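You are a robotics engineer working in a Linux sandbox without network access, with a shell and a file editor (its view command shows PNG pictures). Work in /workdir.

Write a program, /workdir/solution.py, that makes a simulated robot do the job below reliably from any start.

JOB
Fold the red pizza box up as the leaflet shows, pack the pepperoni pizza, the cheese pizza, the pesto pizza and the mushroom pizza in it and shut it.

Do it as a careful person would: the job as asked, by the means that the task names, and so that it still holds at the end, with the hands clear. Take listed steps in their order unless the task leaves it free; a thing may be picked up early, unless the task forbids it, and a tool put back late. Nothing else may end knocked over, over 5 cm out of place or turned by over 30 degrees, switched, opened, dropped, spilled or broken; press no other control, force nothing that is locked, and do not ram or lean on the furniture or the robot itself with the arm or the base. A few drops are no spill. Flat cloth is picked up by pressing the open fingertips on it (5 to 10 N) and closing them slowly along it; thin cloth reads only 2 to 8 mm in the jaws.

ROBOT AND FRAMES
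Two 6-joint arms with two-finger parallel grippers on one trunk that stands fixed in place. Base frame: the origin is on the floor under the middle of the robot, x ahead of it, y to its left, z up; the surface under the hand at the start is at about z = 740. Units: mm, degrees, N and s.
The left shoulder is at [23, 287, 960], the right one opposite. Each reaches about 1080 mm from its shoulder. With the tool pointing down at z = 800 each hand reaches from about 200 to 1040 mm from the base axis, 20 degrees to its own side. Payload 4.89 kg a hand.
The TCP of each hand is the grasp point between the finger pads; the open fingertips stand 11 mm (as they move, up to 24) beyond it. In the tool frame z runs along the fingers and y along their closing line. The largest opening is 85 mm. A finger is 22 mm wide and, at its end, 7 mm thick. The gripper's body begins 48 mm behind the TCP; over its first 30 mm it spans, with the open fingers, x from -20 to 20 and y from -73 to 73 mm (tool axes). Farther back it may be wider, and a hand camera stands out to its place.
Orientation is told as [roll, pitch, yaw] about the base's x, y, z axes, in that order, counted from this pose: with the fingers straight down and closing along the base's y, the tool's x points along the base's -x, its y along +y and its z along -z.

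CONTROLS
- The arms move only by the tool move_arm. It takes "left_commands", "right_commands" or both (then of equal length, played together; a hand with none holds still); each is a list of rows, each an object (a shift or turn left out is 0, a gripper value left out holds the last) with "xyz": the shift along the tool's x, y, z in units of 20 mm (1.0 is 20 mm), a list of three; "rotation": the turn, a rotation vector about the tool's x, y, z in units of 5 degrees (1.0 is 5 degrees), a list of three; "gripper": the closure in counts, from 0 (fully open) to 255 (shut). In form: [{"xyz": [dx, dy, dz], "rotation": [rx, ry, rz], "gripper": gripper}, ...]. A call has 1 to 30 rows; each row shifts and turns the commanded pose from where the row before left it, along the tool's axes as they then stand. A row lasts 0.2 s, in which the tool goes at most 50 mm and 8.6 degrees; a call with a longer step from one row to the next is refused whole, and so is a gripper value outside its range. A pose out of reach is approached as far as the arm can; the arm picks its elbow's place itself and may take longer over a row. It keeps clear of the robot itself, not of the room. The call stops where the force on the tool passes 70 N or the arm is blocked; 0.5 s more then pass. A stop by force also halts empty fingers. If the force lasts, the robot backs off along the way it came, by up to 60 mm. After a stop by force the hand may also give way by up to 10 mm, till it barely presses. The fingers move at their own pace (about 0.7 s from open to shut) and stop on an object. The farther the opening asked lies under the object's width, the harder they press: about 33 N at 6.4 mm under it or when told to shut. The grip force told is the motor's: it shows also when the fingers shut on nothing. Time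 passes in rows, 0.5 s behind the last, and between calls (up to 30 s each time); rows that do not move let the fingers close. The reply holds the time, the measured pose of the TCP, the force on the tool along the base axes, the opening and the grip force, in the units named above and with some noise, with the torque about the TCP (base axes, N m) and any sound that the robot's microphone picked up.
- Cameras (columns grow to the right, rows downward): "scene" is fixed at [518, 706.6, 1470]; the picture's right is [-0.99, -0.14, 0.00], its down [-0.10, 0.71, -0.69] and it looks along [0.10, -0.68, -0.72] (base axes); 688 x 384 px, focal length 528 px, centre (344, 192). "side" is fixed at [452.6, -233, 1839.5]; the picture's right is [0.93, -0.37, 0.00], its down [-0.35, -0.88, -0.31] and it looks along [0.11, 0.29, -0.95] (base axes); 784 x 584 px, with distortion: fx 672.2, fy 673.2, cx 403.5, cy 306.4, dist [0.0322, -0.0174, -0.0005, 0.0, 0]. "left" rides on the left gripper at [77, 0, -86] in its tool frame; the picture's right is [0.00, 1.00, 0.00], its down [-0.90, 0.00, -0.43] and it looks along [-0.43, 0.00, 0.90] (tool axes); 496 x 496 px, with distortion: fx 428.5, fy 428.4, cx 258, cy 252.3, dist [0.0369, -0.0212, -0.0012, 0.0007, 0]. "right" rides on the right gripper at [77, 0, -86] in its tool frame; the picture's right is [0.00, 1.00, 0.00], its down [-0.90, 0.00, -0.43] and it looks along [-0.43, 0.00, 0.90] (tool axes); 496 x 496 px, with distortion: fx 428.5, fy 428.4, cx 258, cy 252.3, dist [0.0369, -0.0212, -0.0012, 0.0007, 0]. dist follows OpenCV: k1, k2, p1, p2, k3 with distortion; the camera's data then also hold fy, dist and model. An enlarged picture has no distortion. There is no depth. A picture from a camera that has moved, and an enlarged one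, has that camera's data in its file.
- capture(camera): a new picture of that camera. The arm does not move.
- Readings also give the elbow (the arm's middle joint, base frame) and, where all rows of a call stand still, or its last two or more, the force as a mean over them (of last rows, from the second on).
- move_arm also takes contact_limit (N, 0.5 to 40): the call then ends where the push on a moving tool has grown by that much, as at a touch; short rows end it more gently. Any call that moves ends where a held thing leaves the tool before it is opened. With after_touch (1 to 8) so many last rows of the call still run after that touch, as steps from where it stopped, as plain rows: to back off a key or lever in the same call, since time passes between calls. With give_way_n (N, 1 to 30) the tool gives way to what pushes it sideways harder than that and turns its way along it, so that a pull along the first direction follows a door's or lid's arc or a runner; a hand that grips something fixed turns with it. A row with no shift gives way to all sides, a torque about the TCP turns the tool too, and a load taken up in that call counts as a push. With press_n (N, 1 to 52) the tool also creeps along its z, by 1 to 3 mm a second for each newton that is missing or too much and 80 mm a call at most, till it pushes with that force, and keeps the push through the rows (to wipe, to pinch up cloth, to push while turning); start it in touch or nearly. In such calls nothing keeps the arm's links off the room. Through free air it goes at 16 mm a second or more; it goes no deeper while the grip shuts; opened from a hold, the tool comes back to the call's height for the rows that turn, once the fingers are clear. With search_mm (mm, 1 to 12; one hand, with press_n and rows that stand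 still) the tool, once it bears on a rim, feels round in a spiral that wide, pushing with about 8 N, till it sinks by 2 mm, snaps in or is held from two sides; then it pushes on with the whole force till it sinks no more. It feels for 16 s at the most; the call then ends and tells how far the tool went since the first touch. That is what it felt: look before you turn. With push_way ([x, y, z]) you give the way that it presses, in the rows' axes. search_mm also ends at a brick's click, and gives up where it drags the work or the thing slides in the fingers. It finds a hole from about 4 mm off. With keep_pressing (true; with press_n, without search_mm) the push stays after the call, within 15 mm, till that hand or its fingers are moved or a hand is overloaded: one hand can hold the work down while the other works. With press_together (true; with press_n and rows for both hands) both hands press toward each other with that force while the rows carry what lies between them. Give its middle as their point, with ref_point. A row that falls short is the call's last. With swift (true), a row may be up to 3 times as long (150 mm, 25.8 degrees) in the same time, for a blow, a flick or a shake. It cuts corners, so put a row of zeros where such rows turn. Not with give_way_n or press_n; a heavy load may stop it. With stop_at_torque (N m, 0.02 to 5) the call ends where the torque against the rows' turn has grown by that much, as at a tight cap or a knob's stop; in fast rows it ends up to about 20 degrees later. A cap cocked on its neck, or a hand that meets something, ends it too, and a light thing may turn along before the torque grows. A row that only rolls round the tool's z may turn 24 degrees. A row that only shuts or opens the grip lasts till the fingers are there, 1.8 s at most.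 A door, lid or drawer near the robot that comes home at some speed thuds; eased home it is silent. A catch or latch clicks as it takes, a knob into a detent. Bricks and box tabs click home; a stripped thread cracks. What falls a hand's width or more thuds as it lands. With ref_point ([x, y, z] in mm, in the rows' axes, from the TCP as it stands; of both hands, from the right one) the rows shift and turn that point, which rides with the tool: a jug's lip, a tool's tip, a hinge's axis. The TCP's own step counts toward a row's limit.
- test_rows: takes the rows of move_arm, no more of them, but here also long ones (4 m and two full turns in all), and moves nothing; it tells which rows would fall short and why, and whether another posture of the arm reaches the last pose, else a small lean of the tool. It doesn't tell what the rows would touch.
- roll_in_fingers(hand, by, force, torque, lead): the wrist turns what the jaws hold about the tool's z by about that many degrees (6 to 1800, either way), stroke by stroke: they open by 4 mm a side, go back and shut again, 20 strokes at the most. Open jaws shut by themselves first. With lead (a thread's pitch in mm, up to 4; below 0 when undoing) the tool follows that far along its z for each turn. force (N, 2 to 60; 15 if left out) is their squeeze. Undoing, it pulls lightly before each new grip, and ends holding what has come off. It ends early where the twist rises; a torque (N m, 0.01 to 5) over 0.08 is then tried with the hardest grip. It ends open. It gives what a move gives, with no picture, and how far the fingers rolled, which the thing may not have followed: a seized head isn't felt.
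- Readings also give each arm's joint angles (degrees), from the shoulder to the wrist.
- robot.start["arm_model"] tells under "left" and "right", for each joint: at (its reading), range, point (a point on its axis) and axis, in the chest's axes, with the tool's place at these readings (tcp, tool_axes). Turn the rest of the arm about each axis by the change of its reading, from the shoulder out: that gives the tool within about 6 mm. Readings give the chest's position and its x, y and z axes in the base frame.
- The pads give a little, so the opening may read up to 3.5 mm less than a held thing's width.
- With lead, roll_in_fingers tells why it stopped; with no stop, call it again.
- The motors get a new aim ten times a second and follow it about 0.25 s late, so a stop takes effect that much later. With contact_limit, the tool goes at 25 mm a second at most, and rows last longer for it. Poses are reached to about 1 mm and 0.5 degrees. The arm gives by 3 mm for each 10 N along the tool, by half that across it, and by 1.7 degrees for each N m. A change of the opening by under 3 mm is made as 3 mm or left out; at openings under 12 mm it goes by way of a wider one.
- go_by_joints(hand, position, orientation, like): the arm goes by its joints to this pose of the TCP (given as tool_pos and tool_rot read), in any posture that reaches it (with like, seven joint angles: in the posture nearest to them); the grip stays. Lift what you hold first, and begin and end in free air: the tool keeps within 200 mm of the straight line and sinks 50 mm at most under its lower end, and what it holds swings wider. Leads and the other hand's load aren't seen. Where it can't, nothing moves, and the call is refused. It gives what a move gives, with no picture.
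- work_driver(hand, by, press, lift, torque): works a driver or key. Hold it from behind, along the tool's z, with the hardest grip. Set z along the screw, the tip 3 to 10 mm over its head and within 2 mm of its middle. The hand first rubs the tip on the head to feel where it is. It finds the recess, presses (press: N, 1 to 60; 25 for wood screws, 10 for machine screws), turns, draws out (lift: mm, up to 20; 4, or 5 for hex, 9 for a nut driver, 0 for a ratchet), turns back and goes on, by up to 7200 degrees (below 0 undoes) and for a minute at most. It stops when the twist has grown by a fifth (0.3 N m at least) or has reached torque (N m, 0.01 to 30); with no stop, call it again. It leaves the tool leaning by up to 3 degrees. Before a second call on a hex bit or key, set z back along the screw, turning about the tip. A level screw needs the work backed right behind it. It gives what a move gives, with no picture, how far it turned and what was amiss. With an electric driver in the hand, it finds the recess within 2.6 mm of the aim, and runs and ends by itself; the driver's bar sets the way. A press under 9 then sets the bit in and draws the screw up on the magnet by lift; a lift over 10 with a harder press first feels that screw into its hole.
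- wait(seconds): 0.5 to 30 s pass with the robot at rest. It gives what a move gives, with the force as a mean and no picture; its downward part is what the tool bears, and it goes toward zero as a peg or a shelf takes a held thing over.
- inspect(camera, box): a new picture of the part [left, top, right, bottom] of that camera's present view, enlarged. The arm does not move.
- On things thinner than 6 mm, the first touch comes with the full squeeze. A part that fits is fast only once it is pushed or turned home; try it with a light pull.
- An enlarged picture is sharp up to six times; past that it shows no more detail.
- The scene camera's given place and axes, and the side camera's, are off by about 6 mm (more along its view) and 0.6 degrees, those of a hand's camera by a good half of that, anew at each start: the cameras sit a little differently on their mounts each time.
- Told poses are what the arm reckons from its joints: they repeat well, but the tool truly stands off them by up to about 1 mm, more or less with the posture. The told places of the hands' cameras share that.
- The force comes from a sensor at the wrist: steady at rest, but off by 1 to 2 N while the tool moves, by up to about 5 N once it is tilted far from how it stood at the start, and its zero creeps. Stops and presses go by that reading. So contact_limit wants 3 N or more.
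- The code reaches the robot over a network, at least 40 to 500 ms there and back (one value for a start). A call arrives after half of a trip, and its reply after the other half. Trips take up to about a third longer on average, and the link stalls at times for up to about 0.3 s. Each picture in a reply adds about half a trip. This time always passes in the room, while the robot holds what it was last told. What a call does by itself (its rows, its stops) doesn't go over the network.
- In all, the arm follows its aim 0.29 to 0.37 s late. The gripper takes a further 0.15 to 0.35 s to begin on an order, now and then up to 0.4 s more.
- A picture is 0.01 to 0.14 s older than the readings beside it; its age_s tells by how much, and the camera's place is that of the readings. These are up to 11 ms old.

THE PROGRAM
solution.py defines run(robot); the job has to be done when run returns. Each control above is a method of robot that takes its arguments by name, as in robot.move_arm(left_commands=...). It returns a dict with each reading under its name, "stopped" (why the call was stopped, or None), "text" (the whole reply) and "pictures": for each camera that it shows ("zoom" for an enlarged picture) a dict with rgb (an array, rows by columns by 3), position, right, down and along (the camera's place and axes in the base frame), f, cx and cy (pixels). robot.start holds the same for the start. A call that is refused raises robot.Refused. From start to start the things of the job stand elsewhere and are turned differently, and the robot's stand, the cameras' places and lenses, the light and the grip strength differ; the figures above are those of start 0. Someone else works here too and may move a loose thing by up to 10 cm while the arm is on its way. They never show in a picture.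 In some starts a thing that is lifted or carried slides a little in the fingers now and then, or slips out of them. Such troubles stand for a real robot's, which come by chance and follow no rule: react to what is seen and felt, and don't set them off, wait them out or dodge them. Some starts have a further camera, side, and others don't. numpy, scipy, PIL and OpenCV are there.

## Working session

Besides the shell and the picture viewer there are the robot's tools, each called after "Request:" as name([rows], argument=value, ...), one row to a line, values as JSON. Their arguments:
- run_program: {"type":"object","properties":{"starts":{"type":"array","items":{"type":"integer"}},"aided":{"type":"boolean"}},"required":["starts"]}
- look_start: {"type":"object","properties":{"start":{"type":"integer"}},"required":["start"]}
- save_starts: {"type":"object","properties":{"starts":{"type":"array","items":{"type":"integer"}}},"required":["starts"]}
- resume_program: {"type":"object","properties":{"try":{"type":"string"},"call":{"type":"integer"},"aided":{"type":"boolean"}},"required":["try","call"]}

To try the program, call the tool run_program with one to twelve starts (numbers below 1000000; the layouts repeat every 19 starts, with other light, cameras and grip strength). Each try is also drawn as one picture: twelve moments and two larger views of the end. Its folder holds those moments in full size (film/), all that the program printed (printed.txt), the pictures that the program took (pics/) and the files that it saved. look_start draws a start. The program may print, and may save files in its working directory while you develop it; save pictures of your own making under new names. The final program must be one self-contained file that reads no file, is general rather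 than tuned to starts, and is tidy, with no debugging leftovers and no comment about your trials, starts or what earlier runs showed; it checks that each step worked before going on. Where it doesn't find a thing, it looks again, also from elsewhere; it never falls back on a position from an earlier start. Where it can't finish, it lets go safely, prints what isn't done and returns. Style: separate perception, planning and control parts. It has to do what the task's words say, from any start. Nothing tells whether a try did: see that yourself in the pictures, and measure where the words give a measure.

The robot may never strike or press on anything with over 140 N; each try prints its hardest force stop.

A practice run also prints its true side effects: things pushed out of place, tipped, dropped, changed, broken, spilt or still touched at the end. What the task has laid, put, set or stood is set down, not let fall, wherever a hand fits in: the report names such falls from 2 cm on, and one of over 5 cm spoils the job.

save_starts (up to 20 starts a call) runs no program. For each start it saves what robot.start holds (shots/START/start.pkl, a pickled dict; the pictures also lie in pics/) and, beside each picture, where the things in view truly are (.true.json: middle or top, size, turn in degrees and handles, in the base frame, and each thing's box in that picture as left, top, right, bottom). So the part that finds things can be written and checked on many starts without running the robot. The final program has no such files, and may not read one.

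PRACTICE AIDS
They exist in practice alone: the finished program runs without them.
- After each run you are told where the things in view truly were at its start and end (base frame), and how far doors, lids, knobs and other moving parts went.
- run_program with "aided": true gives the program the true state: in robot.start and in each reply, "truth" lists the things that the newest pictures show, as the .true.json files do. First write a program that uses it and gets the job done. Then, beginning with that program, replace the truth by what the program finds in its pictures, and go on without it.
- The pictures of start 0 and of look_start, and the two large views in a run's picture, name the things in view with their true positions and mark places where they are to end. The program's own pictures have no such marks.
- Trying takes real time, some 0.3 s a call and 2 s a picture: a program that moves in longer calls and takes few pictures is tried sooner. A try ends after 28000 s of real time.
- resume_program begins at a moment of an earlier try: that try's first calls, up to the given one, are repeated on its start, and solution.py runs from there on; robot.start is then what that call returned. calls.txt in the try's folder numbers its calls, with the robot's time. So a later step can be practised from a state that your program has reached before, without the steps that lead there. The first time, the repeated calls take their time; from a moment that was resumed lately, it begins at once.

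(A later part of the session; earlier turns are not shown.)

```bash
cd /workdir && cat src/40_planning.py && cat src/50_control.py
```

```text
# ======================================================================================
# Planning: where to look
# ======================================================================================

SHOULDERS = {hand: vec(60, 420 * OWN_SIDE[hand], 960) for hand in HANDS}
PARKED = {"left": Pose(vec(480, 450, 1100), DOWN), "right": Pose(vec(480, -330, 1100), DOWN)}
WRIST_BEHIND, WRIST_REACH = 265.0, 875.0

# Spots on the table (x, y) for the left and the right camera; each round looks elsewhere.
SURVEYS = (((500, 200), (500, -250)), ((480, 460), (600, 20)), ((650, 60), (680, -380)), ((420, 380), (400, -120)))

# Views that tell a camera's seat: the spot along the blank, distance, yaw and tilt.
SEAT_VIEWS = ((-40, 330, -75, 5), (180, 330, -75, 20), (70, 460, 0, 15),
              (180, 330, 75, 5), (-40, 330, 75, 20), (70, 380, 0, -10))


def wrist_span(hand, pose):
    return pose.pos - WRIST_BEHIND * pose.rot[:, 2] - SHOULDERS[hand]


def within_reach(hand, pose):
    """The pose, drawn back level toward the shoulder where it is too far from it."""
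    span = wrist_span(hand, pose)
    allowed = np.sqrt(WRIST_REACH ** 2 - span[2] ** 2)
    excess = max(0.0, 1.0 - allowed / np.linalg.norm(span[:2]))
    return pose._replace(pos=pose.pos - excess * span * [1, 1, 0])


def lifted(hand, pose, height):
    """The pose taken straight up to at least this height."""
    return within_reach(hand, Pose(vec(*pose.pos[:2], max(pose.pos[2], height)), pose.rot))


def view_from(hand, target, distance, yaw=0.0, tilt=15.0, opening=85.0):
    return within_reach(hand, camera_pose(target, distance, yaw, tilt, opening))


# ======================================================================================
# Planning: sliding the flat blank to where both hands can work on it
# ======================================================================================

# Two shut grippers cage the blank by inner corners on its opposite flanks (+1 right, -1 left):
# the notch between back ear and wing, or the nook between front ear and inner wall.
# entry leads from the finger's spot in the corner to where it is set down on the table.
Corner = namedtuple("Corner", "spot entry")
NOTCH = {s: Corner((s * 106.0, 138.8, -1.6), (s * 20.0, 10.0, 0.0)) for s in (1, -1)}
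NOOK = {s: Corner((s * 91.0, -142.6, -1.6), (s * 12.0, -12.0, 0.0)) for s in (1, -1)}
Cage = namedtuple("Cage", "left right spin")
CAGES = [Cage(left[s], right[-s], spin) for left, right in ((NOTCH, NOOK), (NOOK, NOTCH), (NOTCH, NOTCH))
         for s in (1, -1) for spin in (0.0, 180.0)]
Slide = namedtuple("Slide", "cage route whole")


def cage_pose(frame, hand, cage, out=0.0, up=0.0):
    """A hand in the cage (out = 0) or clear of it (out = 1)."""
    spot, entry = getattr(cage, hand)
    return frame.place(vec(*spot) + out * vec(*entry) + up * Z, turn(Z, cage.spin) @ DOWN, opening=SHUT)


def stretch(cage, frame):
    return max(np.linalg.norm(wrist_span(hand, cage_pose(frame, hand, cage))) for hand in HANDS)


def cage_suits(room, cage, frame, out=0.0):
    """Whether the hands are side by side, within reach and over bare table."""
    left, right = (cage_pose(frame, hand, cage, out).pos for hand in HANDS)
    return (left[1] - right[1] > 130.0 and abs(wrap(frame.yaw + cage.spin)) < 125.0
            and stretch(cage, frame) < WRIST_REACH + 15.0 and room(vec(left, right)).min() > 2.0 + 12.0 * out)


def crowding(room, frame, wanted):
    lack = np.maximum(wanted - room(frame.to_base(MARK_POINT[::3])), 0.0)
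    return lack.max() ** 2 + np.mean(lack ** 2)


def slide_route(start, goal, detour):
    middle = vec(0, 70, 0)
    first, last = start.to_base(middle), goal.to_base(middle)
    frames = []
    for part in sweep(0.0, 1.0, 1.0 / 20):
        yaw = (1.0 - part) * wrap(start.yaw)
        at = first + part * (last - first) + np.sin(np.pi * part) * detour
        frames.append(Frame(at - turn(Z, yaw) @ middle, yaw))
    return frames


def plan_slide(room, start, cages):
    """Takes the blank, clear of other things, as far toward lying with its lid to the left as one cage can."""
    wish = vec(590.0, 40.0, start.origin[2])
    places = [Frame(wish + [x, y, 0], 0.0) for x in range(-20, 31, 10) for y in range(-20, 141, 10)]
    goal = min(places, key=lambda frame: crowding(room, frame, 55.0) + np.linalg.norm(frame.origin - wish))
    cages = [cage for cage in cages if cage_suits(room, cage, start, 1.0)]
    best = (np.inf, None)
    for detour in [vec(x, y, 0) for x in range(-80, 81, 20) for y in range(-80, 141, 20)]:
        route = slide_route(start, goal, detour)
        bother = np.linalg.norm(detour) + sum(crowding(room, frame, 35.0) for frame in route)
        for cage in cages if bother < best[0] else []:
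            leg = list(takewhile(lambda frame: cage_suits(room, cage, frame), route))
            cost = bother + 200.0 * (len(route) - len(leg)) + 0.1 * max(stretch(cage, f) for f in [start] + leg)
            if leg and cost < best[0]:
                best = (cost, Slide(cage, leg, len(leg) == len(route)))
    return best[1]


# ======================================================================================
# Planning: the folds, in the box's frame
# ======================================================================================

def leaning(hand, lean):
    """Tool axes with the camera on the hand's own side and the body leaning out to it."""
    return turn(X, -lean * OWN_SIDE[hand]) @ turn(Z, -90 * OWN_SIDE[hand]) @ DOWN


def pin_pose(frame, hand, y, height):
    """The shut fingers leaning over the spot on the floor that they pin down."""
    return frame.place((0, y + OWN_SIDE[hand] * 0.65 * max(height - 10, 0), height),
                       leaning(hand, 35), fingertip(FINGER_HALF), SHUT)


class EdgeLift:
    """Lifts a flat panel by pushing a finger against its edge and leaning it in under.

    edge is where the finger pushes and outward that edge's normal; the edge lies length
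    along way from the crease that is to bend.
    """

    def __init__(self, frame, edge, outward, rot, way, length):
        self.frame, self.edge, self.outward, self.rot = frame, vec(*edge, 0), vec(*outward, 0), rot
        self.way, self.length = vec(*way, 0), length
        self.corner = fingertip() - FINGER_HALF * (rot.T @ self.outward)

    def _swing(self, angle):
        c, s = cos_sin(angle)
        return (c - 1.0) * self.way + s * Z

    def beside(self, gap, height):
        return self.frame.place(self.edge + gap * self.outward + height * Z, self.rot, self.corner, SHUT)

    def raised(self, angle):
        edge = self.edge + self.length * self._swing(angle)
        lean = turn(np.cross(Z, self.outward), np.clip(1.8 * (edge[2] - 1.0), 0.0, 35.0))
        return self.frame.place(edge, lean @ self.rot, self.corner - Z, SHUT, 4.0)

    def left_off(self, angle):
        """The finger drawn straight out from the raised edge."""
        pose = self.raised(angle)
        return pose._replace(pos=pose.pos + 14.0 * self.push_back(angle))

    def push_back(self, angle):
        """The way in which the edge pushes back on the finger."""
        return self.frame.axes @ (self.outward + (self.outward @ self.way) * self._swing(angle))

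    def gap(self, corner):
        """How far outside the flat edge the finger's corner stands."""
        return (self.frame.to_local(corner) - self.edge) @ self.outward


def side_lift(frame, s):
    return EdgeLift(frame, (s * (SIDE_X + SIDE_HEIGHT), -10), (s, 0), DOWN, (s, 0), SIDE_HEIGHT)


def front_lift(frame):
    return EdgeLift(frame, (0, -173), (0, -1), leaning("right", 0), (0, -1), 173 - WALL_Y)


def back_lift(frame):
    return EdgeLift(frame, (-LID_HALF - WING_WIDTH, WALL_Y + 95), (-1, 0), DOWN, (0, 1), 95.0)


def side_pose(frame, s, angle, y=45.0, up=0.0):
    """The finger behind the side (s: +1 right, -1 left) that is bent by angle."""
    c, sine = cos_sin(angle)
    if angle <= 90:
        x, z = SIDE_HEIGHT * c + SKIN * sine, max(SIDE_HEIGHT * sine - 17, 1.0)
    else:
        x, z = 33 * c + SKIN * sine, SKIN + 33 * sine - SKIN * c
    return frame.place((s * (SIDE_X + x), y, z + up), DOWN, fingertip(s * FINGER_HALF), SHUT)


def ear_pose(frame, s, end, angle, height=14.0):
    """The finger behind the ear (end: +1 back, -1 front) that is bent by angle."""
    c, sine = cos_sin(angle)
    along, behind = vec(-s * sine, end * c, 0), vec(s * c, end * sine, 0)
    bulk = max(FINGER_HALF * abs(c) + 5.8 * abs(sine), 7 * abs(c) + 12.7 * abs(sine))
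    at = vec(s * SIDE_X, end * EAR_Y, height) + (30 if end > 0 else 33) * along + (SKIN + bulk) * behind
    return frame.place(at, DOWN, opening=SHUT)


def front_pose(frame, y, z, step=6.0):
    return frame.place((0, y, z), leaning("right", 0), fingertip(-FINGER_HALF), SHUT, step)


def front_roll_path(frame):
    """Stands the raised front wall up, then rolls its top and its inner half over the ears.

    Breaking the top's crease pushes the ears in, so the wall is let back once to free them.
    """
    top = SKIN + WALL_HEIGHT

    def stand(angles):
        return [front_pose(frame, -WALL_Y - SKIN - 86.5 * c, min(86.5 * s - 10, 75))
                for c, s in map(cos_sin, angles)]

    def tip_over(angles):
        return [front_pose(frame, -WALL_Y + 38 * s - SKIN * c, top + 38 * c + SKIN * s, 4.0)
                for c, s in map(cos_sin, angles)]

    hang = [front_pose(frame, INNER_WALL_Y + 2 * FINGER_HALF + 26 * c + SKIN * s, top - 26 * s + SKIN * c, 2.0)
            for c, s in map(cos_sin, range(0, 76, 15))]
    return (stand(range(20, 91, 10)) + tip_over((15, 30, 45, 60, 75, 45, 15)) + stand((90, 80, 80, 80, 90))
            + tip_over(range(15, 91, 15)) + hang)


def wall_pinch_pose(frame, y, z, opening, tilt=0.0, asked=None, step=None):
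    """The open gripper astride the front wall, given by the tip of its outer finger."""
    return frame.place((0, y, z), turn(X, tilt) @ DOWN, fingertip(0, -1, opening),
                       opening if asked is None else asked, step)


def wall_gather_path(frame):
    """With one finger behind the front wall, the other sweeps the inner half down to it."""
    path = []
    for angle, radius in ((10, 27), (20, 27), (30, 28), (40, 30), (50, 32), (60, 34), (65, 36)):
        c, s = cos_sin(angle)
        tilt = max(0.0, 25.0 * (1.0 - angle / 60.0))
        y, z = INNER_WALL_Y + radius * c + SKIN * s, SKIN + WALL_HEIGHT - radius * s + SKIN * c
        opening = (y + 88.0) / cos_sin(tilt)[0]
        path.append(wall_pinch_pose(frame, -88, z - opening * cos_sin(tilt)[1], opening, tilt))
    return path


def lid_carry_pose(frame, radius, angle):
    """The leaning finger under the lid, which stands out straight from the back wall."""
    c, s = cos_sin(angle)
    return frame.place((0, WALL_Y + SKIN + radius * c, radius * s), leaning("left", 45),
                       fingertip(-FINGER_HALF), SHUT)


def lid_axes(slope):
    """The ways along the lid, and out of its inner face, when it stands at this slope."""
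    c, s = cos_sin(slope)
    return vec(0, c, s), vec(0, -s, c)


def lid_crease(slope):
    """The middle of the lid's crease; it rides on the back wall, which stops upright."""
    return vec(0, WALL_Y, SKIN) + WALL_HEIGHT * lid_axes(min(slope, 90.0))[0]


def wing_pose(frame, s, slope, at, roll, opening, tool_point=None, tilt=0.0):
    """The gripper reaching down along the lid at the crease of a wing.

    at: outward from the crease, out of the lid's face, and up the lid.
    roll: the angle of the closing line from the outward way.
    """
    along, face = lid_axes(slope)
    c, sine = cos_sin(roll)
    closing = c * s * X + sine * face
    rot = turn(X, -tilt) @ np.column_stack([np.cross(closing, along), -closing, -along])
    point = lid_crease(slope) + (LID_HALF + at[0]) * s * X + at[1] * face + at[2] * along
    return frame.place(point, rot, fingertip(0, 0, opening) if tool_point is None else tool_point, opening)


def wing_pinch_pose(frame, s, slope, angle, opening=3.0, up=126.0, radius=24.0):
    """The fingers on both faces of a wing that is bent by angle."""
    c, sine = cos_sin(angle)
    pose = wing_pose(frame, s, slope, (radius * c, radius * sine, up), 90 + angle, opening)
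    return pose._replace(opening=SHUT) if opening <= 3.0 else pose


WING_STRADDLE = 19.0    # how far in from the wing's crease the lower finger backs the lid


def wing_straddle_pose(frame, s, slope, out, height, roll, opening, up=128.0):
    """The open gripper astride lid and wing, given by the corner of its lower finger."""
    return wing_pose(frame, s, slope, (out, height, up), roll, opening,
                     fingertip(s * FINGER_HALF, 1, opening), tilt=8.0)


def wing_squeeze_path(frame, s, slope):
    """With one finger under the lid, the other's corner sweeps the wing over by its face."""
    path = []
    for c, sine in map(cos_sin, (50, 65, 80, 95, 110, 125, 135)):
        across = vec(26 * c + SKIN * sine + WING_STRADDLE, 26 * sine - SKIN * c + SKIN)
        roll = min(90.0, np.degrees(np.arctan2(across[1], across[0])))
        path += [wing_straddle_pose(frame, s, slope, -WING_STRADDLE, -SKIN, roll, np.linalg.norm(across))] * 3
    return path


def flap_pinch_pose(frame, slope, angle, opening=3.0, radius=9.0, raised=0.0):
    """The fingers on both faces of the flap that is bent by angle; the lid dips meanwhile."""
    slope = slope - 8.0 * angle / 90.0 + raised
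    along, face = lid_axes(slope)
    c, s = cos_sin(angle)
    way, closing = c * along + s * face, c * face - s * along
    pose = frame.place(lid_crease(slope) + LID_LENGTH * along + radius * way,
                       np.column_stack([np.cross(closing, way), -closing, -way]),
                       fingertip(0, 0, opening), opening)
    return pose._replace(opening=SHUT) if opening <= 3.0 else pose


def lid_push_pose(frame, slope, up, off=SKIN):
    """The leaning finger on the lid's outer face, this far up from the lid's crease."""
    along, face = lid_axes(slope)
    rot = leaning("left", 45)
    corner = FINGER_HALF * np.clip(5.0 * (rot.T @ face)[0], -1.0, 1.0)
    return frame.place(lid_crease(slope) + up * along - off * face, rot, fingertip(corner), SHUT)


def back_stop_pose(frame, y, z):
    return frame.place((0, y, z), leaning("left", 20), fingertip(-FINGER_HALF), SHUT)


def front_hold_pose(frame, y, z):
    return frame.place((0, y, z), leaning("right", 18), opening=SHUT)


def lid_press_pose(frame, gap, up, opening, tilt=8.0, off=0.0):
    """The open gripper's rear finger on the lid, which stands gap degrees short of level."""
    along, face = lid_axes(180.0 - gap)
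    return frame.place(lid_crease(90.0) + up * along - (SKIN + off) * face, turn(X, tilt) @ DOWN,
                       fingertip(0, 1, opening), opening)


def flap_tuck_pose(frame, gap, angle, inward=0.0, opening=50.0, radius=18.0):
    """The front finger bends the flap in to angle while the rear one keeps the lid down."""
    along, face = lid_axes(180.0 - gap)
    c, s = cos_sin(angle)
    out, below = radius * c + SKIN * s, radius * s - SKIN * c
    tilt = np.degrees(np.arcsin((below + SKIN) / opening)) - gap
    return frame.place(lid_crease(90.0) + (LID_LENGTH + out) * along + below * face + inward * Y,
                       turn(X, tilt) @ DOWN, fingertip(0, -1, opening), opening)


# ======================================================================================
# Planning: the pizzas
# ======================================================================================

PLACES = {"pepperoni": (31, 33), "cheese": (-31, 33), "pesto": (31, -29), "mushroom": (-31, -29)}
OFF_PLACE = 6.0         # how far from its place a packed pizza may lie
ASIDE = vec(0, -150, 0)     # bare table before the box, where the front wall lay
PIZZA_SEARCH = ((0, -360), (0, -40), (-200, -480), (200, -480), (-200, -150), (200, -150), (0, 380))
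PICK_OPENING, HOLD_OPENING, FREE_OPENING = 68.0, 48.0, 64.0
LOW, HIGH = 35.0, 56.0  # heights at which a pizza is carried over other pizzas and over the box's wall
GRIP_DEPTH = 13.0       # how far below a pizza's top the fingertips reach


def pizza_pose(top, yaw, above=0.0, opening=None):
    """The fingers round a pizza whose top's middle is this far above top."""
    return Pose(top + (above - GRIP_DEPTH + tip_reach(PIZZA_WIDTH)) * Z, turn(Z, yaw) @ DOWN, opening)


def place_of(frame, name):
    return frame.to_base((*PLACES[name], CARD + PIZZA_HEIGHT))


def next_pizza(frame, pizzas, astray):
    """The pizza to move next, if any, and whether its place is free of the others."""
    todo = [name for name in PLACES
            if name == astray or name not in pizzas or apart(pizzas[name], place_of(frame, name)) > OFF_PLACE]
    todo.sort(key=lambda name: name != astray)
    for name in todo:
        if all(apart(pizzas[other], place_of(frame, name)) > PIZZA_WIDTH for other in set(pizzas) - {name}):
            return name, True
    return next(iter(todo), None), False


def plan_grip(is_free, top, liked, turns, failed):
    """The yaw, one of these turns from liked and away from those that failed, at which both fingers find room."""
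    patch = vec(*[(x, y, -PIZZA_HEIGHT) for x in range(-14, 15, 4) for y in range(30, 45, 2)])

    def cost(yaw):
        room = min(is_free(top + patch @ turn(Z, yaw + side).T).mean() for side in (0, 180))
        return abs(yaw - liked) / 1500.0 + 0.2 * sum(abs(wrap(2 * (yaw - other))) < 50 for other in failed) - room

    return min(liked + vec(*turns), key=cost)


def carry_path(frame, top, yaw, place, inside):
    """Takes a pizza to above its place, high only where it has to clear the front wall."""
    def at(point, bottom, turned):
        return pizza_pose(vec(*point[:2], frame.origin[2] + PIZZA_HEIGHT), turned, bottom)

    placed = frame.yaw + 45.0
    gate = frame.to_base((frame.to_local(place)[0], -140, 0))
    if frame.to_local(top)[1] > -140:
        height = LOW if inside else HIGH
        return [at(top, height, yaw), at(place, height, placed)]
    return [at(top, LOW, yaw), at(gate, LOW, placed), at(gate, HIGH, placed), at(place, HIGH, placed)]


def turning_pose(frame, spot, height, lean, flank=0, opening=None):
    """The fingers, leaning toward the box, across a pizza whose middle is at this height over spot.

    flank (+1, -1) shifts the pizza to one side of the pads, so that they stay off the table.
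    """
    return frame.place((*spot[:2], height), leaning("left", lean),
                       fingertip(6.0 * flank, 0, PIZZA_WIDTH) - 3.5 * Z, opening)
# ======================================================================================
# Control
# ======================================================================================

# mm a newton: away from the shoulder, across that, and up.
COMPLIANCE = vec((0.40, 0.0, 0.12), (0.0, 0.35, 0.0), (0.12, 0.0, 0.58))
ROW_SHIFT, ROW_TURN = 20.0, 5.0         # the units of a row
CREEP = 1.5             # mm a row at which a finger meets or rubs hard things without a knock


class Arms:
    """Moves the hands through poses in the base frame and keeps the newest readings."""

    def __init__(self, robot):
        self.robot = robot
        self.reading = robot.start
        self.clicks = 0
        self.aim = {hand: self.pose(hand) for hand in HANDS}
        self.unloaded = {hand: np.zeros(3) for hand in HANDS}
        self.loads = {}         # the force that each pressing hand is to bear

    def pose(self, hand):
        rot = Rotation.from_euler("xyz", self.reading[hand + "_tool_rot"], degrees=True)
        return Pose(vec(*self.reading[hand + "_tool_pos"]), rot.as_matrix() @ DOWN)

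    def point(self, hand, tool_point):
        pose = self.pose(hand)
        return pose.pos + pose.rot @ tool_point

    def force(self, hand):
        """The force on the tool, counted from the last zero_force."""
        raw = self.reading.get(hand + "_mean force", self.reading[hand + "_force"])
        return vec(*raw) - self.unloaded[hand]

    def zero_force(self, hand):
        self.unloaded[hand] = self.unloaded[hand] + self.force(hand)

    def opening(self, hand):
        return self.reading[hand + "_grip_width"]

    def wait(self, seconds):
        self.reading = self.robot.wait(seconds=seconds)

    def picture(self, camera):
        return self.robot.capture(camera=camera)["pictures"][camera]

    def move(self, hand, path, **options):
        self.move_together({hand: path}, **options)

    def move_together(self, paths, **options):
        stopped = self._run(paths, **options)
        if stopped:
            raise Trouble("the arm was stopped (%s)" % stopped)

    def touch(self, hand, pose, limit=3.0, step=CREEP):
        """Moves from rest toward pose until the hand meets something; tells whether it did."""
        self.anchor(hand)
        return self._run({hand: [pose]}, step=step, settle=0, contact_limit=limit) is not None

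    def nudge(self, hand, shift, step=6.0, **options):
        aim = self.aim[hand]
        self.move(hand, [Pose(aim.pos + shift, aim.rot, step=step)], **options)

    def grip(self, hand, opening):
        self.move(hand, [self.aim[hand]._replace(opening=opening)], settle=5)

    def give(self, hand, force):
        """How far the arm gives to a force on the tool."""
        out = (self.aim[hand].pos - SHOULDERS[hand]) * [1, 1, 0]
        axes = np.column_stack([out, np.cross(Z, out)]) / np.linalg.norm(out)
        axes = np.column_stack([axes, Z])
        return axes @ COMPLIANCE @ axes.T @ force

    def against(self, hand, pose, force):
        """The aim at which the hand stands at pose while this force acts on it."""
        return pose._replace(pos=pose.pos - self.give(hand, force))

    def bear(self, hand, force):
        """Loads a hand that is in touch until this force acts on it, and keeps it pressing."""
        for _ in range(4):
            missing = force - self.force(hand)
            if np.linalg.norm(missing) < 2.5:
                break
            self.nudge(hand, -self.give(hand, missing), step=4.0, settle=4)
        self.move(hand, [], settle=4, press_n=float(force[2]), keep_pressing=True,
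                  push_way=(self.aim[hand].rot.T @ -Z).tolist())
        self.loads[hand] = force

    def unload(self, hand):
        """Takes the load off a pressing hand and lifts it clear."""
        self.loads.pop(hand, None)
        self.nudge(hand, self.give(hand, self.force(hand)) + 10.0 * Z)
        self.anchor(hand)

    def anchor(self, hand):
        """Counts further moves from where the hand is read to stand."""
        self.aim[hand] = Pose(self.pose(hand).pos, self.aim[hand].rot)

    def _run(self, paths, step=40.0, settle=2, knocks=(), **options):
        """Runs each hand through its poses.  Returns why it stopped early, or None.

        Slow work that a knock has stopped is taken up again at a crawl, once for each place.
        """
        todo = self._fill_in(paths, step)
        for hand, poses in todo.items():
            poses += [poses[-1] if poses else self.aim[hand]] * settle
        count = len(poses)
        done = 0
        while done < count:
            rows = {hand + "_commands": self._rows(hand, poses[done:done + 30])
                    for hand, poses in todo.items()}
            self.reading = self.robot.move_arm(**rows, **options)
            text, stopped = self.reading["text"], self.reading["stopped"]
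            self.clicks += sum(line.count("click") for line in text.split("\n") if "heard" in line)
            if not stopped and "out of reach" not in text:
                done += 30
                continue
            if stopped and "as much as was asked" in stopped:
                for hand in todo:
                    self.anchor(hand)
                return stopped
            self.aim.update({hand: self.pose(hand) for hand in todo})
            if not (row := re.search(r"stopped in row (\d+)", stopped or "")):
                return stopped or "out of reach"
            done += int(row.group(1))
            if "left the tool" in stopped:
                continue
            rest = {hand: poses[max(done - 3, 0):] for hand, poses in todo.items()}
            pace = max(np.linalg.norm(poses[0].pos - poses[:2][-1].pos) for poses in rest.values())
            place = np.concatenate([poses[0].pos for poses in rest.values()])
            if options or pace > 8.0 or len(knocks) == 3 or any(np.abs(place - at).max() < 5.0 for at in knocks):
                return stopped
            for hand in set(self.loads) - set(todo):
                self.bear(hand, self.loads[hand])
            return self._run(rest, 1.0, 0, (*knocks, place))
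        return None

    def _fill_in(self, paths, step):
        """Cuts paths of equal length into poses one row apart, keeping the hands in step."""
        poses = {hand: [] for hand in paths}
        starts = [self.aim[hand] for hand in paths]
        for goals in zip(*paths.values()):
            legs = [(goal.pos - start.pos, Rotation.from_matrix(start.rot.T @ goal.rot).as_rotvec())
                    for start, goal in zip(starts, goals)]
            count = max(max(np.linalg.norm(shift) / (goal.step or step), np.degrees(np.linalg.norm(swing)) / 7.0)
                        for goal, (shift, swing) in zip(goals, legs))
            for hand, start, goal, (shift, swing) in zip(paths, starts, goals, legs):
                poses[hand] += [Pose(start.pos + part * shift,
                                     start.rot @ Rotation.from_rotvec(part * swing).as_matrix(), goal.opening)
                                for part in sweep(0.0, 1.0, 1.0 / max(count, 1.0))]
            starts = goals
        return poses

    def _rows(self, hand, poses):
        """Rounded rows; each makes up for the rounding of the one before."""
        rows = []
        for pose in poses:
            last = self.aim[hand]
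            shift = last.rot.T @ (pose.pos - last.pos)
            swing = Rotation.from_matrix(last.rot.T @ pose.rot).as_rotvec(degrees=True)
            xyz = np.round(shift * min(1.0, 49.0 / max(np.linalg.norm(shift), 1e-9)) / ROW_SHIFT, 2)
            rotation = np.round(swing * min(1.0, 8.5 / max(np.linalg.norm(swing), 1e-9)) / ROW_TURN, 2)
            rows.append({"xyz": xyz.tolist(), "rotation": rotation.tolist()})
            if pose.opening is not None:
                rows[-1]["gripper"] = int(np.clip(round((85.0 - pose.opening) * 3.0), 0, 255))
            self.aim[hand] = Pose(last.pos + last.rot @ xyz * ROW_SHIFT,
                                  last.rot @ Rotation.from_rotvec(rotation * ROW_TURN, degrees=True).as_matrix())
        return rows
```

```bash
cd /workdir && sed -n 312,392p src/60_job.py; cat xdrop.sh xl.sh; cat dev/ed.py
```

```text
                          + [lid_carry_pose(self.frame, 280, 36), lid_carry_pose(self.frame, 330, 55)])
                self.box.bends["back wall"] = 42.0
            slope = self.look_at_lid()
            if slope > 34.0:
                arms.bear("right", LIGHT_PIN_FORCE * Z)
                return
        raise Trouble("the back wall does not stay up")

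    def behind_lid(self, x):
        return self.frame.place((x, 330, 260), turn(X, -45) @ DOWN)

    def fold_wing(self, name, s):
        """Rolls the wing up between the fingers, then squeezes it over onto the lid."""
        arms = self.arms
        slope = self.look_at_lid([wing for wing in WINGS if wing in self.box.bends])
        for _ in range(TRIES + 1):
            frame, bend = self.frame, self.box.bends.get(name, 0.0)
            arms.move("left", [self.behind_lid(100 * s)], settle=0)
            if bend < 35.0:
                arms.move("left", [wing_pinch_pose(frame, s, slope, 0, 70, up) for up in (230, 124)])
                arms.move("left", [wing_pinch_pose(frame, s, slope, 0)], settle=6)
                if arms.opening("left") > 1.0:
                    arms.move("left", [wing_pinch_pose(frame, s, slope, a) for a in sweep(0, 100, 7)])
                    arms.wait(3.0)
                    arms.move("left", [wing_pinch_pose(frame, s, slope, a) for a in sweep(100, 58, 7)])
                    bend = 56.0
                arms.move("left", [wing_pinch_pose(frame, s, slope, bend, 24)], settle=4)
                arms.move("left", [wing_pinch_pose(frame, s, slope, bend, 24, 170),
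                                   wing_pinch_pose(frame, s, slope, bend, 24, 190, 60)])
            else:
                def astride(out, height, roll, opening, up=128.0, raised=0.0):
                    return wing_straddle_pose(frame, s, slope + raised, out, height, roll, opening, up)

                def backing(roll, opening):
                    return astride(-WING_STRADDLE, -SKIN, roll, opening, raised=5.0)

                arms.move("left", [astride(30, -20, 40, 72, 190), astride(30, -20, 40, 72),
                                   astride(-WING_STRADDLE, -20, 40, 72)])
                arms.move("left", [backing(40, 72)])
                arms.move("left", wing_squeeze_path(frame, s, slope + 5.0))
                for asked in (14.0, 10.0, 6.0):
                    if arms.opening("left") > 13.0:
                        arms.move("left", [backing(90, 13.0)._replace(opening=asked)], settle=5)
                arms.wait(8.0)
                bend = 96.0 if arms.opening("left") < 15.0 else 75.0
                arms.move("left", [backing(90, opening) for opening in (20, 30, 40, 50, 50, 50)]
                          + [astride(-WING_STRADDLE, -10, 90, 66), astride(40, -10, 90, 66),
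                             astride(40, -10, 90, 66, 200)])
            arms.move("left", [self.behind_lid(100 * s)], settle=0)
            self.box.bends[name] = bend
            slope = self.look_at_lid([wing for wing in WINGS if wing in self.box.bends])
            if self.box.bends[name] > 90.0:
                return
        raise Trouble("the %s does not stay in" % name)

    def fold_wings(self):
        for name, s in WINGS.items():
            self.fold_wing(name, s)

    def fold_flap(self):
        """Creases the flap just enough to go in, so that it stays springy."""
        arms = self.arms
        for _ in range(TRIES):
            frame, slope = self.frame, self.box.bends["back wall"] + self.box.bends["lid"]
            arms.move("left", [self.behind_lid(0)] + [flap_pinch_pose(frame, slope, 0, 70, r) for r in (50, 9)])
            arms.move("left", [flap_pinch_pose(frame, slope, 0)], settle=6)
            if arms.opening("left") > 1.0:
                arms.move("left", [flap_pinch_pose(frame, slope, a) for a in sweep(0, 100, 7)])
                arms.wait(3.0)
                arms.move("left", [flap_pinch_pose(frame, slope, a, raised=0.3 * (100 - a)) for a in sweep(100, 56, 7)]
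                          + [flap_pinch_pose(frame, slope, 56, raised=5)])
                self.box.bends["flap"] = 56.0
            bend = self.box.bends.get("flap", 0.0)
            arms.move("left", [flap_pinch_pose(frame, slope, bend, 30, raised=bend / 11)], settle=4)
            arms.move("left", [flap_pinch_pose(frame, slope, bend, 30, 80, raised=bend / 11)])
            self.look_at_lid(["flap", *WINGS])
            if self.box.bends["flap"] > 35.0:
                return
        raise Trouble("the lid's flap does not stay bent")

    # ---- packing ----------------------------------------------------------------------
#!/bin/bash
cd /workdir; ./build.sh 9 9 $1; echo "DROPS=dict(zip(PLACES,$2))" >> solution.py; cat dev/x_drop.py >> solution.py
#!/bin/bash
cd /workdir; d=$(ls -d runs/[0-9]*_start* | tail -1); echo $d; grep -E "LIE|DROP|left the|70 N|reach" $d/log.txt | sed -E 's/ +/ /g; s/ 21\. *\]/]/; s/True 0 0/up/; s/stopped in row//; s/; the commanded.*//' | cut -c1-110; cat $d/printed.txt
def sub(f, a, b, n=1):
    s=open(f).read(); assert s.count(a)>=1, (f,a); assert n!=1 or s.count(a)==1, (f,a,s.count(a)); open(f,'w').write(s.replace(a,b))
def between(f, a, b, new):
    s=open(f).read(); i=s.index(a); j=s.index(b,i) if b else len(s); open(f,'w').write(s[:i]+new+s[j:])
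G='src/10_geometry.py'; M='src/20_model.py'; C='src/50_control.py'; V='src/30_vision.py'; P='src/40_planning.py'; J='src/60_job.py'; W='dev/wrap.py'
```

```bash
cd /workdir && cat src/10_geometry.py src/20_model.py src/30_vision.py
```

```text
"""Fold the red pizza box as its leaflet shows, pack the four pizzas in it and shut it.

One hand pins the card to the table while the other folds.  Creases spring back to
about 0.6 of the angle they were bent to, so panels that must stand by themselves are
bent well past square.  The lid's flap is left springy: tucked in, it holds the lid shut.

Parts: geometry, box model, perception, planning, control, the job.  Units: mm, degrees, N.
"""
import re
from collections import namedtuple
from functools import partial
from itertools import product, takewhile

import cv2
import numpy as np
from scipy import ndimage
from scipy.spatial.transform import Rotation

# ======================================================================================
# Geometry
# ======================================================================================

HANDS = ("left", "right")
OWN_SIDE = {"left": 1, "right": -1}
X, Y, Z = np.eye(3)
DOWN = np.diag([-1.0, 1.0, -1.0])       # tool axes: fingers down, closing along y
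SHUT = 0.0                              # opening that asks for fully shut fingers
FINGER_HALF = 11.0                      # half the width of a finger
CAMERA_AT = np.array([77.0, 0.0, -86.0])
CAMERA_ALONG = np.array([-0.43, 0.0, 0.903])

# A waypoint of a hand; opening (mm) and step (mm a row) may be left out.
Pose = namedtuple("Pose", "pos rot opening step", defaults=(None, None))


class Trouble(Exception):
    """A step cannot be finished."""


def vec(*parts):
    return np.array(parts, float)


def cos_sin(angle):
    return np.cos(np.radians(angle)), np.sin(np.radians(angle))


def turn(axis, angle):
    return Rotation.from_rotvec(np.radians(angle) * np.asarray(axis, float)).as_matrix()


def wrap(angle):
    return (angle + 180.0) % 360.0 - 180.0


def apart(points, other):
    """The distance as seen from above."""
    return np.linalg.norm((points - other)[..., :2], axis=-1)


def sweep(start, end, step):
    """Values after start up to end, evenly spaced and at most step apart."""
    return np.linspace(start, end, max(1, int(np.ceil(abs(end - start) / step))) + 1)[1:]


def tip_reach(opening):
    """How far the fingertips stand beyond the TCP; the fingers swing on 57 mm links."""
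    return 24.0 - 57.0 * (0.9945 - np.sqrt(1.0 - ((opening / 2.0 - 6.0) / 57.0) ** 2))


def fingertip(x=0.0, side=0, opening=SHUT):
    """A point of the fingertips in the tool frame; side picks the finger at +y or -y."""
    return vec(x, side * opening / 2.0, tip_reach(opening) if opening else 24.0)


class Frame:
    """An upright frame on the table: the origin and a turn about z."""

    def __init__(self, origin, yaw):
        self.origin, self.yaw, self.axes = np.array(origin, float), float(yaw), turn(Z, yaw)

    def to_base(self, points):
        return self.origin + np.asarray(points, float) @ self.axes.T

    def to_local(self, points):
        return (np.asarray(points, float) - self.origin) @ self.axes

    def place(self, point, rot, tool_point=fingertip(), opening=None, step=None):
        """The pose that puts tool_point on point, with the tool's axes rot (in this frame)."""
        rot = self.axes @ rot
        return Pose(self.to_base(point) - rot @ tool_point, rot, opening, step)


def camera_pose(target, distance, yaw=0.0, tilt=0.0, opening=None):
    """The pose whose hand camera has target a little above the middle of its picture."""
    rot = turn(Z, yaw) @ turn(Y, tilt) @ DOWN
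    sight = rot @ turn(Y, 9.0) @ CAMERA_ALONG
    return Pose(target - distance * sight - rot @ CAMERA_AT, rot, opening)


# ======================================================================================
# Box model: x to the right, y toward the lid, origin on the table under the box's floor
# ======================================================================================

CARD = 2.6                  # thickness; the creases lie halfway through it
SKIN = CARD / 2.0
SIDE_X, SIDE_HEIGHT = 81.5, 41.0
EAR_Y = 83.3
WALL_Y, WALL_HEIGHT = 86.6, 40.9
WALL_TOP = WALL_HEIGHT + CARD
LID_HALF, LID_LENGTH = 77.0, 163.0
WING_WIDTH = 32.0
INNER_WALL_Y = -79.4        # where the front wall's inner half stands once it is locked

# A panel turns up about its crease (a point on it) and reaches from there along way.
Panel = namedtuple("Panel", "parent crease way outline")


def _mirrored(half):
    return half + [(-x, y) for x, y in reversed(half)]


def _blank():
    lid, flap = WALL_Y + WALL_HEIGHT, WALL_Y + WALL_HEIGHT + LID_LENGTH
    panels = {
        "floor": Panel(None, (0, 0), (0, 1), _mirrored([(SIDE_X, -WALL_Y), (SIDE_X, WALL_Y)])),
        "front wall": Panel("floor", (0, -WALL_Y), (0, -1), _mirrored([(80, -WALL_Y), (80, -lid)])),
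        "wall top": Panel("front wall", (0, -lid), (0, -1), _mirrored([(79, -lid), (79, -134.6)])),
        "inner wall": Panel("wall top", (0, -134.6), (0, -1), _mirrored(
            [(79, -134.6), (76, -173), (62, -173), (62, -176), (28, -176), (28, -173)])),
        "back wall": Panel("floor", (0, WALL_Y), (0, 1), _mirrored([(80, WALL_Y), (80, lid)])),
        "lid": Panel("back wall", (0, lid), (0, 1), _mirrored([(LID_HALF, lid), (LID_HALF, flap)])),
        "flap": Panel("lid", (0, flap), (0, 1), _mirrored([(71.3, flap), (60, 322.5)])),
    }
    for hand in HANDS:
        s = -OWN_SIDE[hand]

        def add(name, parent, crease, way, outline):
            panels[hand + " " + name] = Panel(parent, (s * crease[0], crease[1]),
                                              (s * way[0], way[1]), [(s * x, y) for x, y in outline])

        add("side", "floor", (SIDE_X, 0), (1, 0),
            [(SIDE_X, -EAR_Y), (122, -EAR_Y), (122, EAR_Y), (SIDE_X, EAR_Y)])
        add("back ear", hand + " side", (0, EAR_Y), (0, 1),
            [(84.5, EAR_Y), (120, EAR_Y), (120, 111.8), (110, 131.8), (84.5, 131.8)])
        add("front ear", hand + " side", (0, -EAR_Y), (0, -1),
            [(84.5, -EAR_Y), (120, -EAR_Y), (120, -115.7), (110, -135.7), (84.5, -135.7)])
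        add("wing", "lid", (LID_HALF, 0), (1, 0),
            [(LID_HALF, 134), (88, 139), (100, 152.5), (109, 170), (109, 270.7), (LID_HALF, 283.3)])
    return panels


PANELS = _blank()


class Box:
    """Where the box stands and how far each crease is bent (0 is flat)."""

    def __init__(self, frame, bends=None):
        self.frame = frame
        self.bends = dict(bends or {})

    def changed(self, names, change):
        """A copy, moved by change[:3] (x, y, yaw) and bent by the rest at the named creases."""
        frame = Frame(self.frame.origin + [change[0], change[1], 0.0], self.frame.yaw + change[2])
        bent = {name: self.bends.get(name, 0.0) + by for name, by in zip(names, change[3:])}
        return Box(frame, {**self.bends, **bent})

    def placements(self):
        """For each panel the (rotation, shift) from the flat blank's mid-plane to the base."""
        placed = {None: (self.frame.axes, self.frame.to_base(SKIN * Z))}
        for name, panel in PANELS.items():
            rot, shift = placed[panel.parent]
            crease = vec(*panel.crease, 0)
            bend = turn(vec(panel.way[1], -panel.way[0], 0), self.bends.get(name, 0.0))
            placed[name] = (rot @ bend, shift + rot @ (crease - bend @ crease))
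        return placed

    def outlines(self, height=0.0):
        """The corners of every panel in the base frame, this far above its mid-plane."""
        placed = self.placements()
        return [vec(*[(x, y, height) for x, y in panel.outline]) @ placed[name][0].T + placed[name][1]
                for name, panel in PANELS.items()]
# ======================================================================================
# Perception
# ======================================================================================

WOOD = vec(1.15, 1.0, 0.76)     # the table's colour, by which each picture is balanced
EDGE_REDNESS = 0.15             # halfway between table and card
SEAT_SPREAD = vec(4, 4, 5, 0.4, 0.4, 0.4)       # how far off a hand's camera may be seated


class View:
    """A picture sorted by colour, and its camera; seat corrects the camera's given pose."""

    def __init__(self, picture, seat):
        self.camera, self.seat = picture, seat
        self.axes = np.column_stack([picture[key] for key in ("right", "down", "along")])
        rgb = cv2.GaussianBlur(picture["rgb"].astype(np.float32), (0, 0), 0.6) + 1.0
        self.shape = rgb.shape[:2]
        rows, columns = np.indices(self.shape)
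        fingers = (rows - picture["cy"] > 0.13 * picture["f"]) & (abs(columns - picture["cx"]) > 0.31 * picture["f"])
        self.lit = ~fingers & (rgb.max(axis=2) > 50.0)
        self.glare = self.lit & (rgb[..., 1] > 235.0)
        clipped = np.clip((rgb[..., 0] - 220.0) / 25.0, 0.0, 1.0)
        tint = rgb / rgb[..., 1:2]
        wooden = self.lit & (rgb[..., 0] < 250.0) & (np.abs(tint / WOOD - 1.0).max(axis=2) < 0.1)
        rgb /= np.median(tint[wooden], axis=0) if wooden.mean() > 0.05 else WOOD
        red, green, blue = rgb.transpose(2, 0, 1)
        self.light = green
        self.redness = (red - green) / (red + green)
        self.blueness = (blue - green) / (blue + green)
        # Where the red channel is at its limit the card is redder than it reads.
        self.card_tone = self.redness + 1.6 * clipped * np.maximum(self.redness - 0.04, 0.0)
        self.card = self.lit & (self.card_tone > 0.25) & (self.blueness > -0.02)
        self.wood = self.lit & ~self.glare & (np.abs(self.redness) < 0.055) & (np.abs(self.blueness) < 0.07)
        self.table = self.wood | self.glare
        self.tray = ~fingers & ~self.glare & (self.redness < -0.03) & (self.blueness > 0.1)

    def project(self, points, seat=None):
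        """Pixels (column, row) of points in the base frame."""
        seat, camera = self.seat if seat is None else seat, self.camera
        local = (points - camera["position"]) @ self.axes - seat[:3]
        local = local @ Rotation.from_rotvec(seat[3:], degrees=True).as_matrix()
        ray = np.clip(local[..., :2] / np.maximum(local[..., 2:], 1.0), -2.0, 2.0)
        u, v = ray[..., 0], ray[..., 1]
        k1, k2, p1, p2, k3 = camera.get("dist", [0.0] * 5)
        r2 = np.minimum(u * u + v * v, 1.0)
        gain = 1.0 + r2 * (k1 + r2 * (k2 + r2 * k3))
        u, v = (u * gain + 2 * p1 * u * v + p2 * (r2 + 2 * u * u),
                v * gain + 2 * p2 * u * v + p1 * (r2 + 2 * v * v))
        return np.stack([camera["cx"] + camera["f"] * u,
                         camera["cy"] + camera.get("fy", camera["f"]) * v], axis=-1) - 0.5

    def shows(self, kind, points):
        """Whether this kind of surface (card, wood, glare, table or tray) is seen at these points."""
        return sample(getattr(self, kind), self.project(points)) > 0.5

    def silhouette(self, box):
        mask = np.zeros(self.shape, np.uint8)
        for face in box.outlines(SKIN) + box.outlines(-SKIN):
            corners = np.linspace(face, np.roll(face, -1, axis=0), 4, endpoint=False, axis=1)
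            pixels = self.project(corners.reshape(-1, 3))
            cv2.fillPoly(mask, [np.round(16 * pixels).astype(np.int32)], 1, shift=4)
        return mask.astype(bool)


def sample(image, pixels):
    """The image's values at these (column, row) places; zero outside."""
    return ndimage.map_coordinates(image.astype(np.float32), [pixels[..., 1], pixels[..., 0]], order=1)


def _edge_marks():
    """Marks along every panel's edges: the panel's name, the mark and the edge's direction."""
    marks = []
    for name, panel in PANELS.items():
        corners = vec(*[(x, y, 0) for x, y in panel.outline])
        for start, end in zip(corners, np.roll(corners, -1, axis=0)):
            length = np.linalg.norm(end - start)
            way = (end - start) / length
            marks += [(name, start + along * way, way) for along in np.arange(4.0, length - 3.0, 5.0)]
    return [np.array(column) for column in zip(*marks)]


MARK_PANEL, MARK_POINT, MARK_WAY = _edge_marks()


def place_marks(box, panels, points):
    placed, result = box.placements(), np.zeros_like(points)
    for name in set(panels):
        result[panels == name] = points[panels == name] @ placed[name][0].T + placed[name][1]
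    return result


Edges = namedtuple("Edges", "panels points normals seen")


def match_edges(view, box, reach):
    """Pairs the marks on the box's silhouette with the nearest edge between card and table."""
    top, bottom, ahead = (view.project(place_marks(box, MARK_PANEL, MARK_POINT + shift))
                          for shift in (SKIN * Z, -SKIN * Z, SKIN * Z + MARK_WAY))
    normals = (ahead - top)[:, ::-1] * [1.0, -1.0]
    normals /= np.linalg.norm(normals, axis=1, keepdims=True) + 1e-9
    mask = view.silhouette(box)
    normals *= np.where(sample(mask, top + 4 * normals) > 0.5, -1.0, 1.0)[:, None]
    face = np.where(np.sum((top - bottom) * normals, axis=1) > 0, 1.0, -1.0)
    pixels = np.where(face[:, None] > 0, top, bottom)

    def along_normals(image, steps):
        return sample(image, pixels[:, None] + steps[None, :, None] * normals[:, None])

    on_rim = ((along_normals(mask, vec(2, 4, 6)).max(axis=1) < 0.5)
              & (along_normals(mask, vec(-2, -4)).min(axis=1) > 0.5))
    steps = np.arange(-reach - 4.0, reach + 4.1)
    excess = along_normals(view.card_tone, steps) - EDGE_REDNESS
    inner, outer = excess[:, 3:-4], excess[:, 4:-3]
    crossing = ((inner >= 0) & (outer < 0) & (along_normals(view.card, steps)[:, :-7] > 0.5)
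                & (along_normals(view.table, steps)[:, 7:] > 0.5))
    offsets = np.where(crossing, steps[3:-4] + inner / np.maximum(inner - outer, 1e-6), np.inf)
    nearest = offsets[np.arange(len(offsets)), np.abs(offsets).argmin(axis=1)]
    good = on_rim & np.isfinite(nearest)
    return Edges(MARK_PANEL[good], (MARK_POINT + SKIN * face[:, None] * Z)[good], normals[good],
                 pixels[good] + nearest[good, None] * normals[good])


def agreement(views, box):
    """By how many pixels the box covers more card than bare table."""
    masks = [view.silhouette(box) for view in views]
    return sum(int(view.card[mask].sum()) - int(view.table[mask].sum()) for view, mask in zip(views, masks))


def rough_fit(views, box, creases=(), loose=True):
    """Walks the named creases, and a loose box's place, to where it agrees best with the views."""
    units = np.diag([1.0, 1.0, 0.3] + [0.7] * len(creases))[0 if loose else 3:]
    best = agreement(views, box)
    for size in (24, 12, 6, 3):
        before = None
        while best != before:
            before = best
            for unit in [*units, *-units]:
                trial = box.changed(creases, size * unit)
                if (value := agreement(views, trial)) > best + 15 * size:
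                    best, box = value, trial
    return box


# spread: the standard errors of x, y, yaw and the bends; support: matched marks in each view.
Fit = namedtuple("Fit", "box seat spread support")


def fit_box(views, box, creases=(), loose=True, learn_seat=False):
    """Fits the named creases, a loose box's place and, if asked, the camera's seat to the views."""
    count = 3 + len(creases)
    prior = np.concatenate([vec(30, 30, 10) if loose else np.full(3, 0.01), np.full(len(creases), 15.0),
                            SEAT_SPREAD if learn_seat else []])

    def misses(values, edges):
        moved, seat = box.changed(creases, values[:count]), values[count:] if learn_seat else None
        return [np.sum((view.project(place_marks(moved, e.panels, e.points), seat) - e.seen)
                       * e.normals, axis=1) for view, e in zip(views, edges)]

    values = np.zeros(len(prior))
    for reach in (20, 14, 9, 6, 4, 3, 3):
        edges = [match_edges(view, box.changed(creases, values[:count]), reach) for view in views]
        miss = np.concatenate(misses(values, edges))
        slope = np.column_stack([(np.concatenate(misses(values + 0.05 * unit, edges)) - miss) / 0.05
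                                 for unit in np.eye(len(prior))])
        step = np.zeros(len(prior))
        for scale in (reach / 2.0, reach / 3.0, reach / 4.0):
            weight = 1.0 / (1.0 + ((miss + slope @ step) / scale) ** 2)
            firmness = (slope.T * weight) @ slope + np.diag(prior ** -2.0)
            step = -np.linalg.solve(firmness, (slope.T * weight) @ miss + values / prior ** 2)
        values += step
        if learn_seat:
            for view in views:
                view.seat = values[count:].copy()
    support = [int(np.sum(np.abs(miss) < 1.2)) for miss in misses(values, edges)]
    return Fit(box.changed(creases, values[:count]), views[0].seat,
               np.sqrt(np.diag(np.linalg.inv(firmness)))[:count], support)


class TableMap:
    """What the pictures show on the table's plane, on a grid in the base frame."""

    CELL = 4.0
    CORNER = vec(100, -720)
    SIZE = (270, 370)

    def __init__(self, views, height):
        self.height = height
        cells = np.stack(np.meshgrid(*map(np.arange, self.SIZE), indexing="ij"), axis=-1)
        points = self.point(cells)
        self.card, wood, glare, tray = (np.any([view.shows(kind, points) for view in views], axis=0)
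                                        for kind in ("card", "wood", "glare", "tray"))
        self.table = wood | (glare & ~tray)

    def point(self, cells):
        flat = self.CORNER + self.CELL * np.asarray(cells, float)
        return np.concatenate([flat, np.full(flat.shape[:-1] + (1,), self.height)], axis=-1)

    def cells(self, points):
        return (points[..., :2] - self.CORNER) / self.CELL

    def footprint(self, box):
        mask = np.zeros(self.SIZE, np.uint8)
        for face in box.outlines():
            cv2.fillPoly(mask, [np.round(self.cells(face)[:, ::-1]).astype(np.int32)], 1)
        return mask.astype(bool)

    def find_blank(self):
        """The flat blank that best explains the red cells, and the share of it that is seen."""
        evidence = self.card.astype(np.float32) - self.table
        half, best = 88, (-np.inf, None)
        padded = np.pad(evidence, half)
        for yaw in np.arange(-180.0, 180.0, 3.0):
            shape = self.footprint(Box(Frame(self.point((half, half)), yaw)))[:2 * half + 1, :2 * half + 1]
            pattern = 2.0 * shape - ndimage.maximum_filter(shape, 9)
            _, score, _, (column, row) = cv2.minMaxLoc(
                cv2.matchTemplate(padded, pattern.astype(np.float32), cv2.TM_CCORR))
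            if score > best[0]:
                best = (score, Box(Frame(self.point((row, column)), yaw)))
        return best[1], self.card[self.footprint(best[1])].mean()

    def room(self, box):
        """A function that tells how far points are from all that is neither bare table nor this box."""
        free = self.table | ndimage.binary_dilation(self.footprint(box), iterations=2)
        free = ndimage.binary_opening(free | ~ndimage.binary_opening(~free), iterations=2)
        distance = self.CELL * (ndimage.distance_transform_edt(free) - ndimage.distance_transform_edt(~free))
        return lambda points: ndimage.map_coordinates(distance, self.cells(points).T, order=1)


PIZZA_WIDTH, PIZZA_HEIGHT = 52.0, 16.0
TRAY_FLOOR = 5.0
CRUST = vec(0.06, -0.11)        # redness and blueness

# glow: the log of how much lighter than the crust it is; slack: the worst match that counts.
Topping = namedtuple("Topping", "colour glow slack")
TOPPINGS = {"pepperoni": Topping(vec(0.36, -0.07), -0.3, 0.075),
            "cheese": Topping(vec(0.04, -0.30), 0.45, 0.075),
            "pesto": Topping(vec(-0.16, -0.18), 0.15, 0.06),
            "mushroom": Topping(vec(-0.03, 0.055), 0.55, 0.024)}


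# How a pizza lies: the middle of its top, whether the topping is up, its tilt, and the yaw of the tilt's axis.
Lie = namedtuple("Lie", "top upright tilt axis", defaults=(True, 0, 0))


def level_grid(middle, span):
    offsets = np.arange(-span, span + 1.0)
    return middle + np.stack(np.meshgrid(offsets, offsets, [0.0], indexing="ij"), axis=-1)[:, :, 0]


def find_pizzas(view, middle, span):
    """The pizzas that lie topping up within span of middle, with their tops on its level."""
    points = level_grid(middle, span)
    pixels = view.project(points)
    colour = np.dstack([sample(view.redness, pixels), sample(view.blueness, pixels)])
    colour[sample(view.lit, pixels) < 0.5] = (-0.1, 0.25)
    shade = np.log(sample(view.light, pixels) + 1.0)
    radius = np.hypot(*np.mgrid[-26:27, -26:27])

    def mean(image, inner, outer):
        ring = ((radius >= inner) & (radius <= outer)).astype(np.float32)
        return cv2.filter2D(image, -1, ring / ring.sum())

    crust, border = (22.5, 25.0), (17.5, 20.5)
    no_crust = mean(((colour - CRUST) ** 2).sum(axis=2), *crust)
    glow, inside = mean(shade, *border) - mean(shade, *crust), mean(colour, 0.0, 20.0)
    found = {}
    for name, topping in TOPPINGS.items():
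        cost = (no_crust + mean(((colour - topping.colour) ** 2).sum(axis=2), *border)
                + 3.0 * ((inside - topping.colour) ** 2).sum(axis=2) + 0.1 * (glow - topping.glow) ** 2)
        best = np.unravel_index(cost.argmin(), cost.shape)
        if cost[best] < topping.slack:
            found[name] = Lie(points[best])
    return found


def find_stray(view, middle, span, others):
    """A pizza that leans, stands on its rim or lies face down, told by its crust's outline; or None."""
    points, radius = level_grid(middle, span), PIZZA_WIDTH / 2.0
    crusty = np.clip((-view.blueness - 0.05) / 0.06, 0.0, 1.0) * (view.lit & (view.redness < 0.25))
    crust = sample(crusty, view.project(points))
    for other in others:
        crust[apart(points, other) < radius + 2.0] = 0.3
    cells, best = level_grid(np.zeros(3), 35.0), (0.45, None)
    for tilt, axis in [(0, 0), *product((50, 60, 70, 80, 90), range(-20, 160, 10))]:
        (c, s), (along, across, _) = cos_sin(tilt), np.abs(cells @ turn(Z, axis)).transpose(2, 0, 1)
        shape = (along <= radius) & (across <= c * np.sqrt(np.abs(radius ** 2 - along ** 2)) + s * PIZZA_HEIGHT / 2.0)
        inner, outer = (shape ^ grow(shape, iterations=3) for grow in (ndimage.binary_erosion, ndimage.binary_dilation))
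        score = cv2.filter2D(crust, -1, inner / inner.sum() - outer / outer.sum())
        if score.max() > best[0]:
            best = (score.max(), Lie(points.reshape(-1, 3)[score.argmax()], False, tilt, axis))
    return best[1]


def on_tray(view, top):
    ring = vec(*[(36 * c, 36 * s, -PIZZA_HEIGHT) for c, s in map(cos_sin, range(0, 360, 10))])
    return view.shows("tray", top + ring).mean() > 0.33
```

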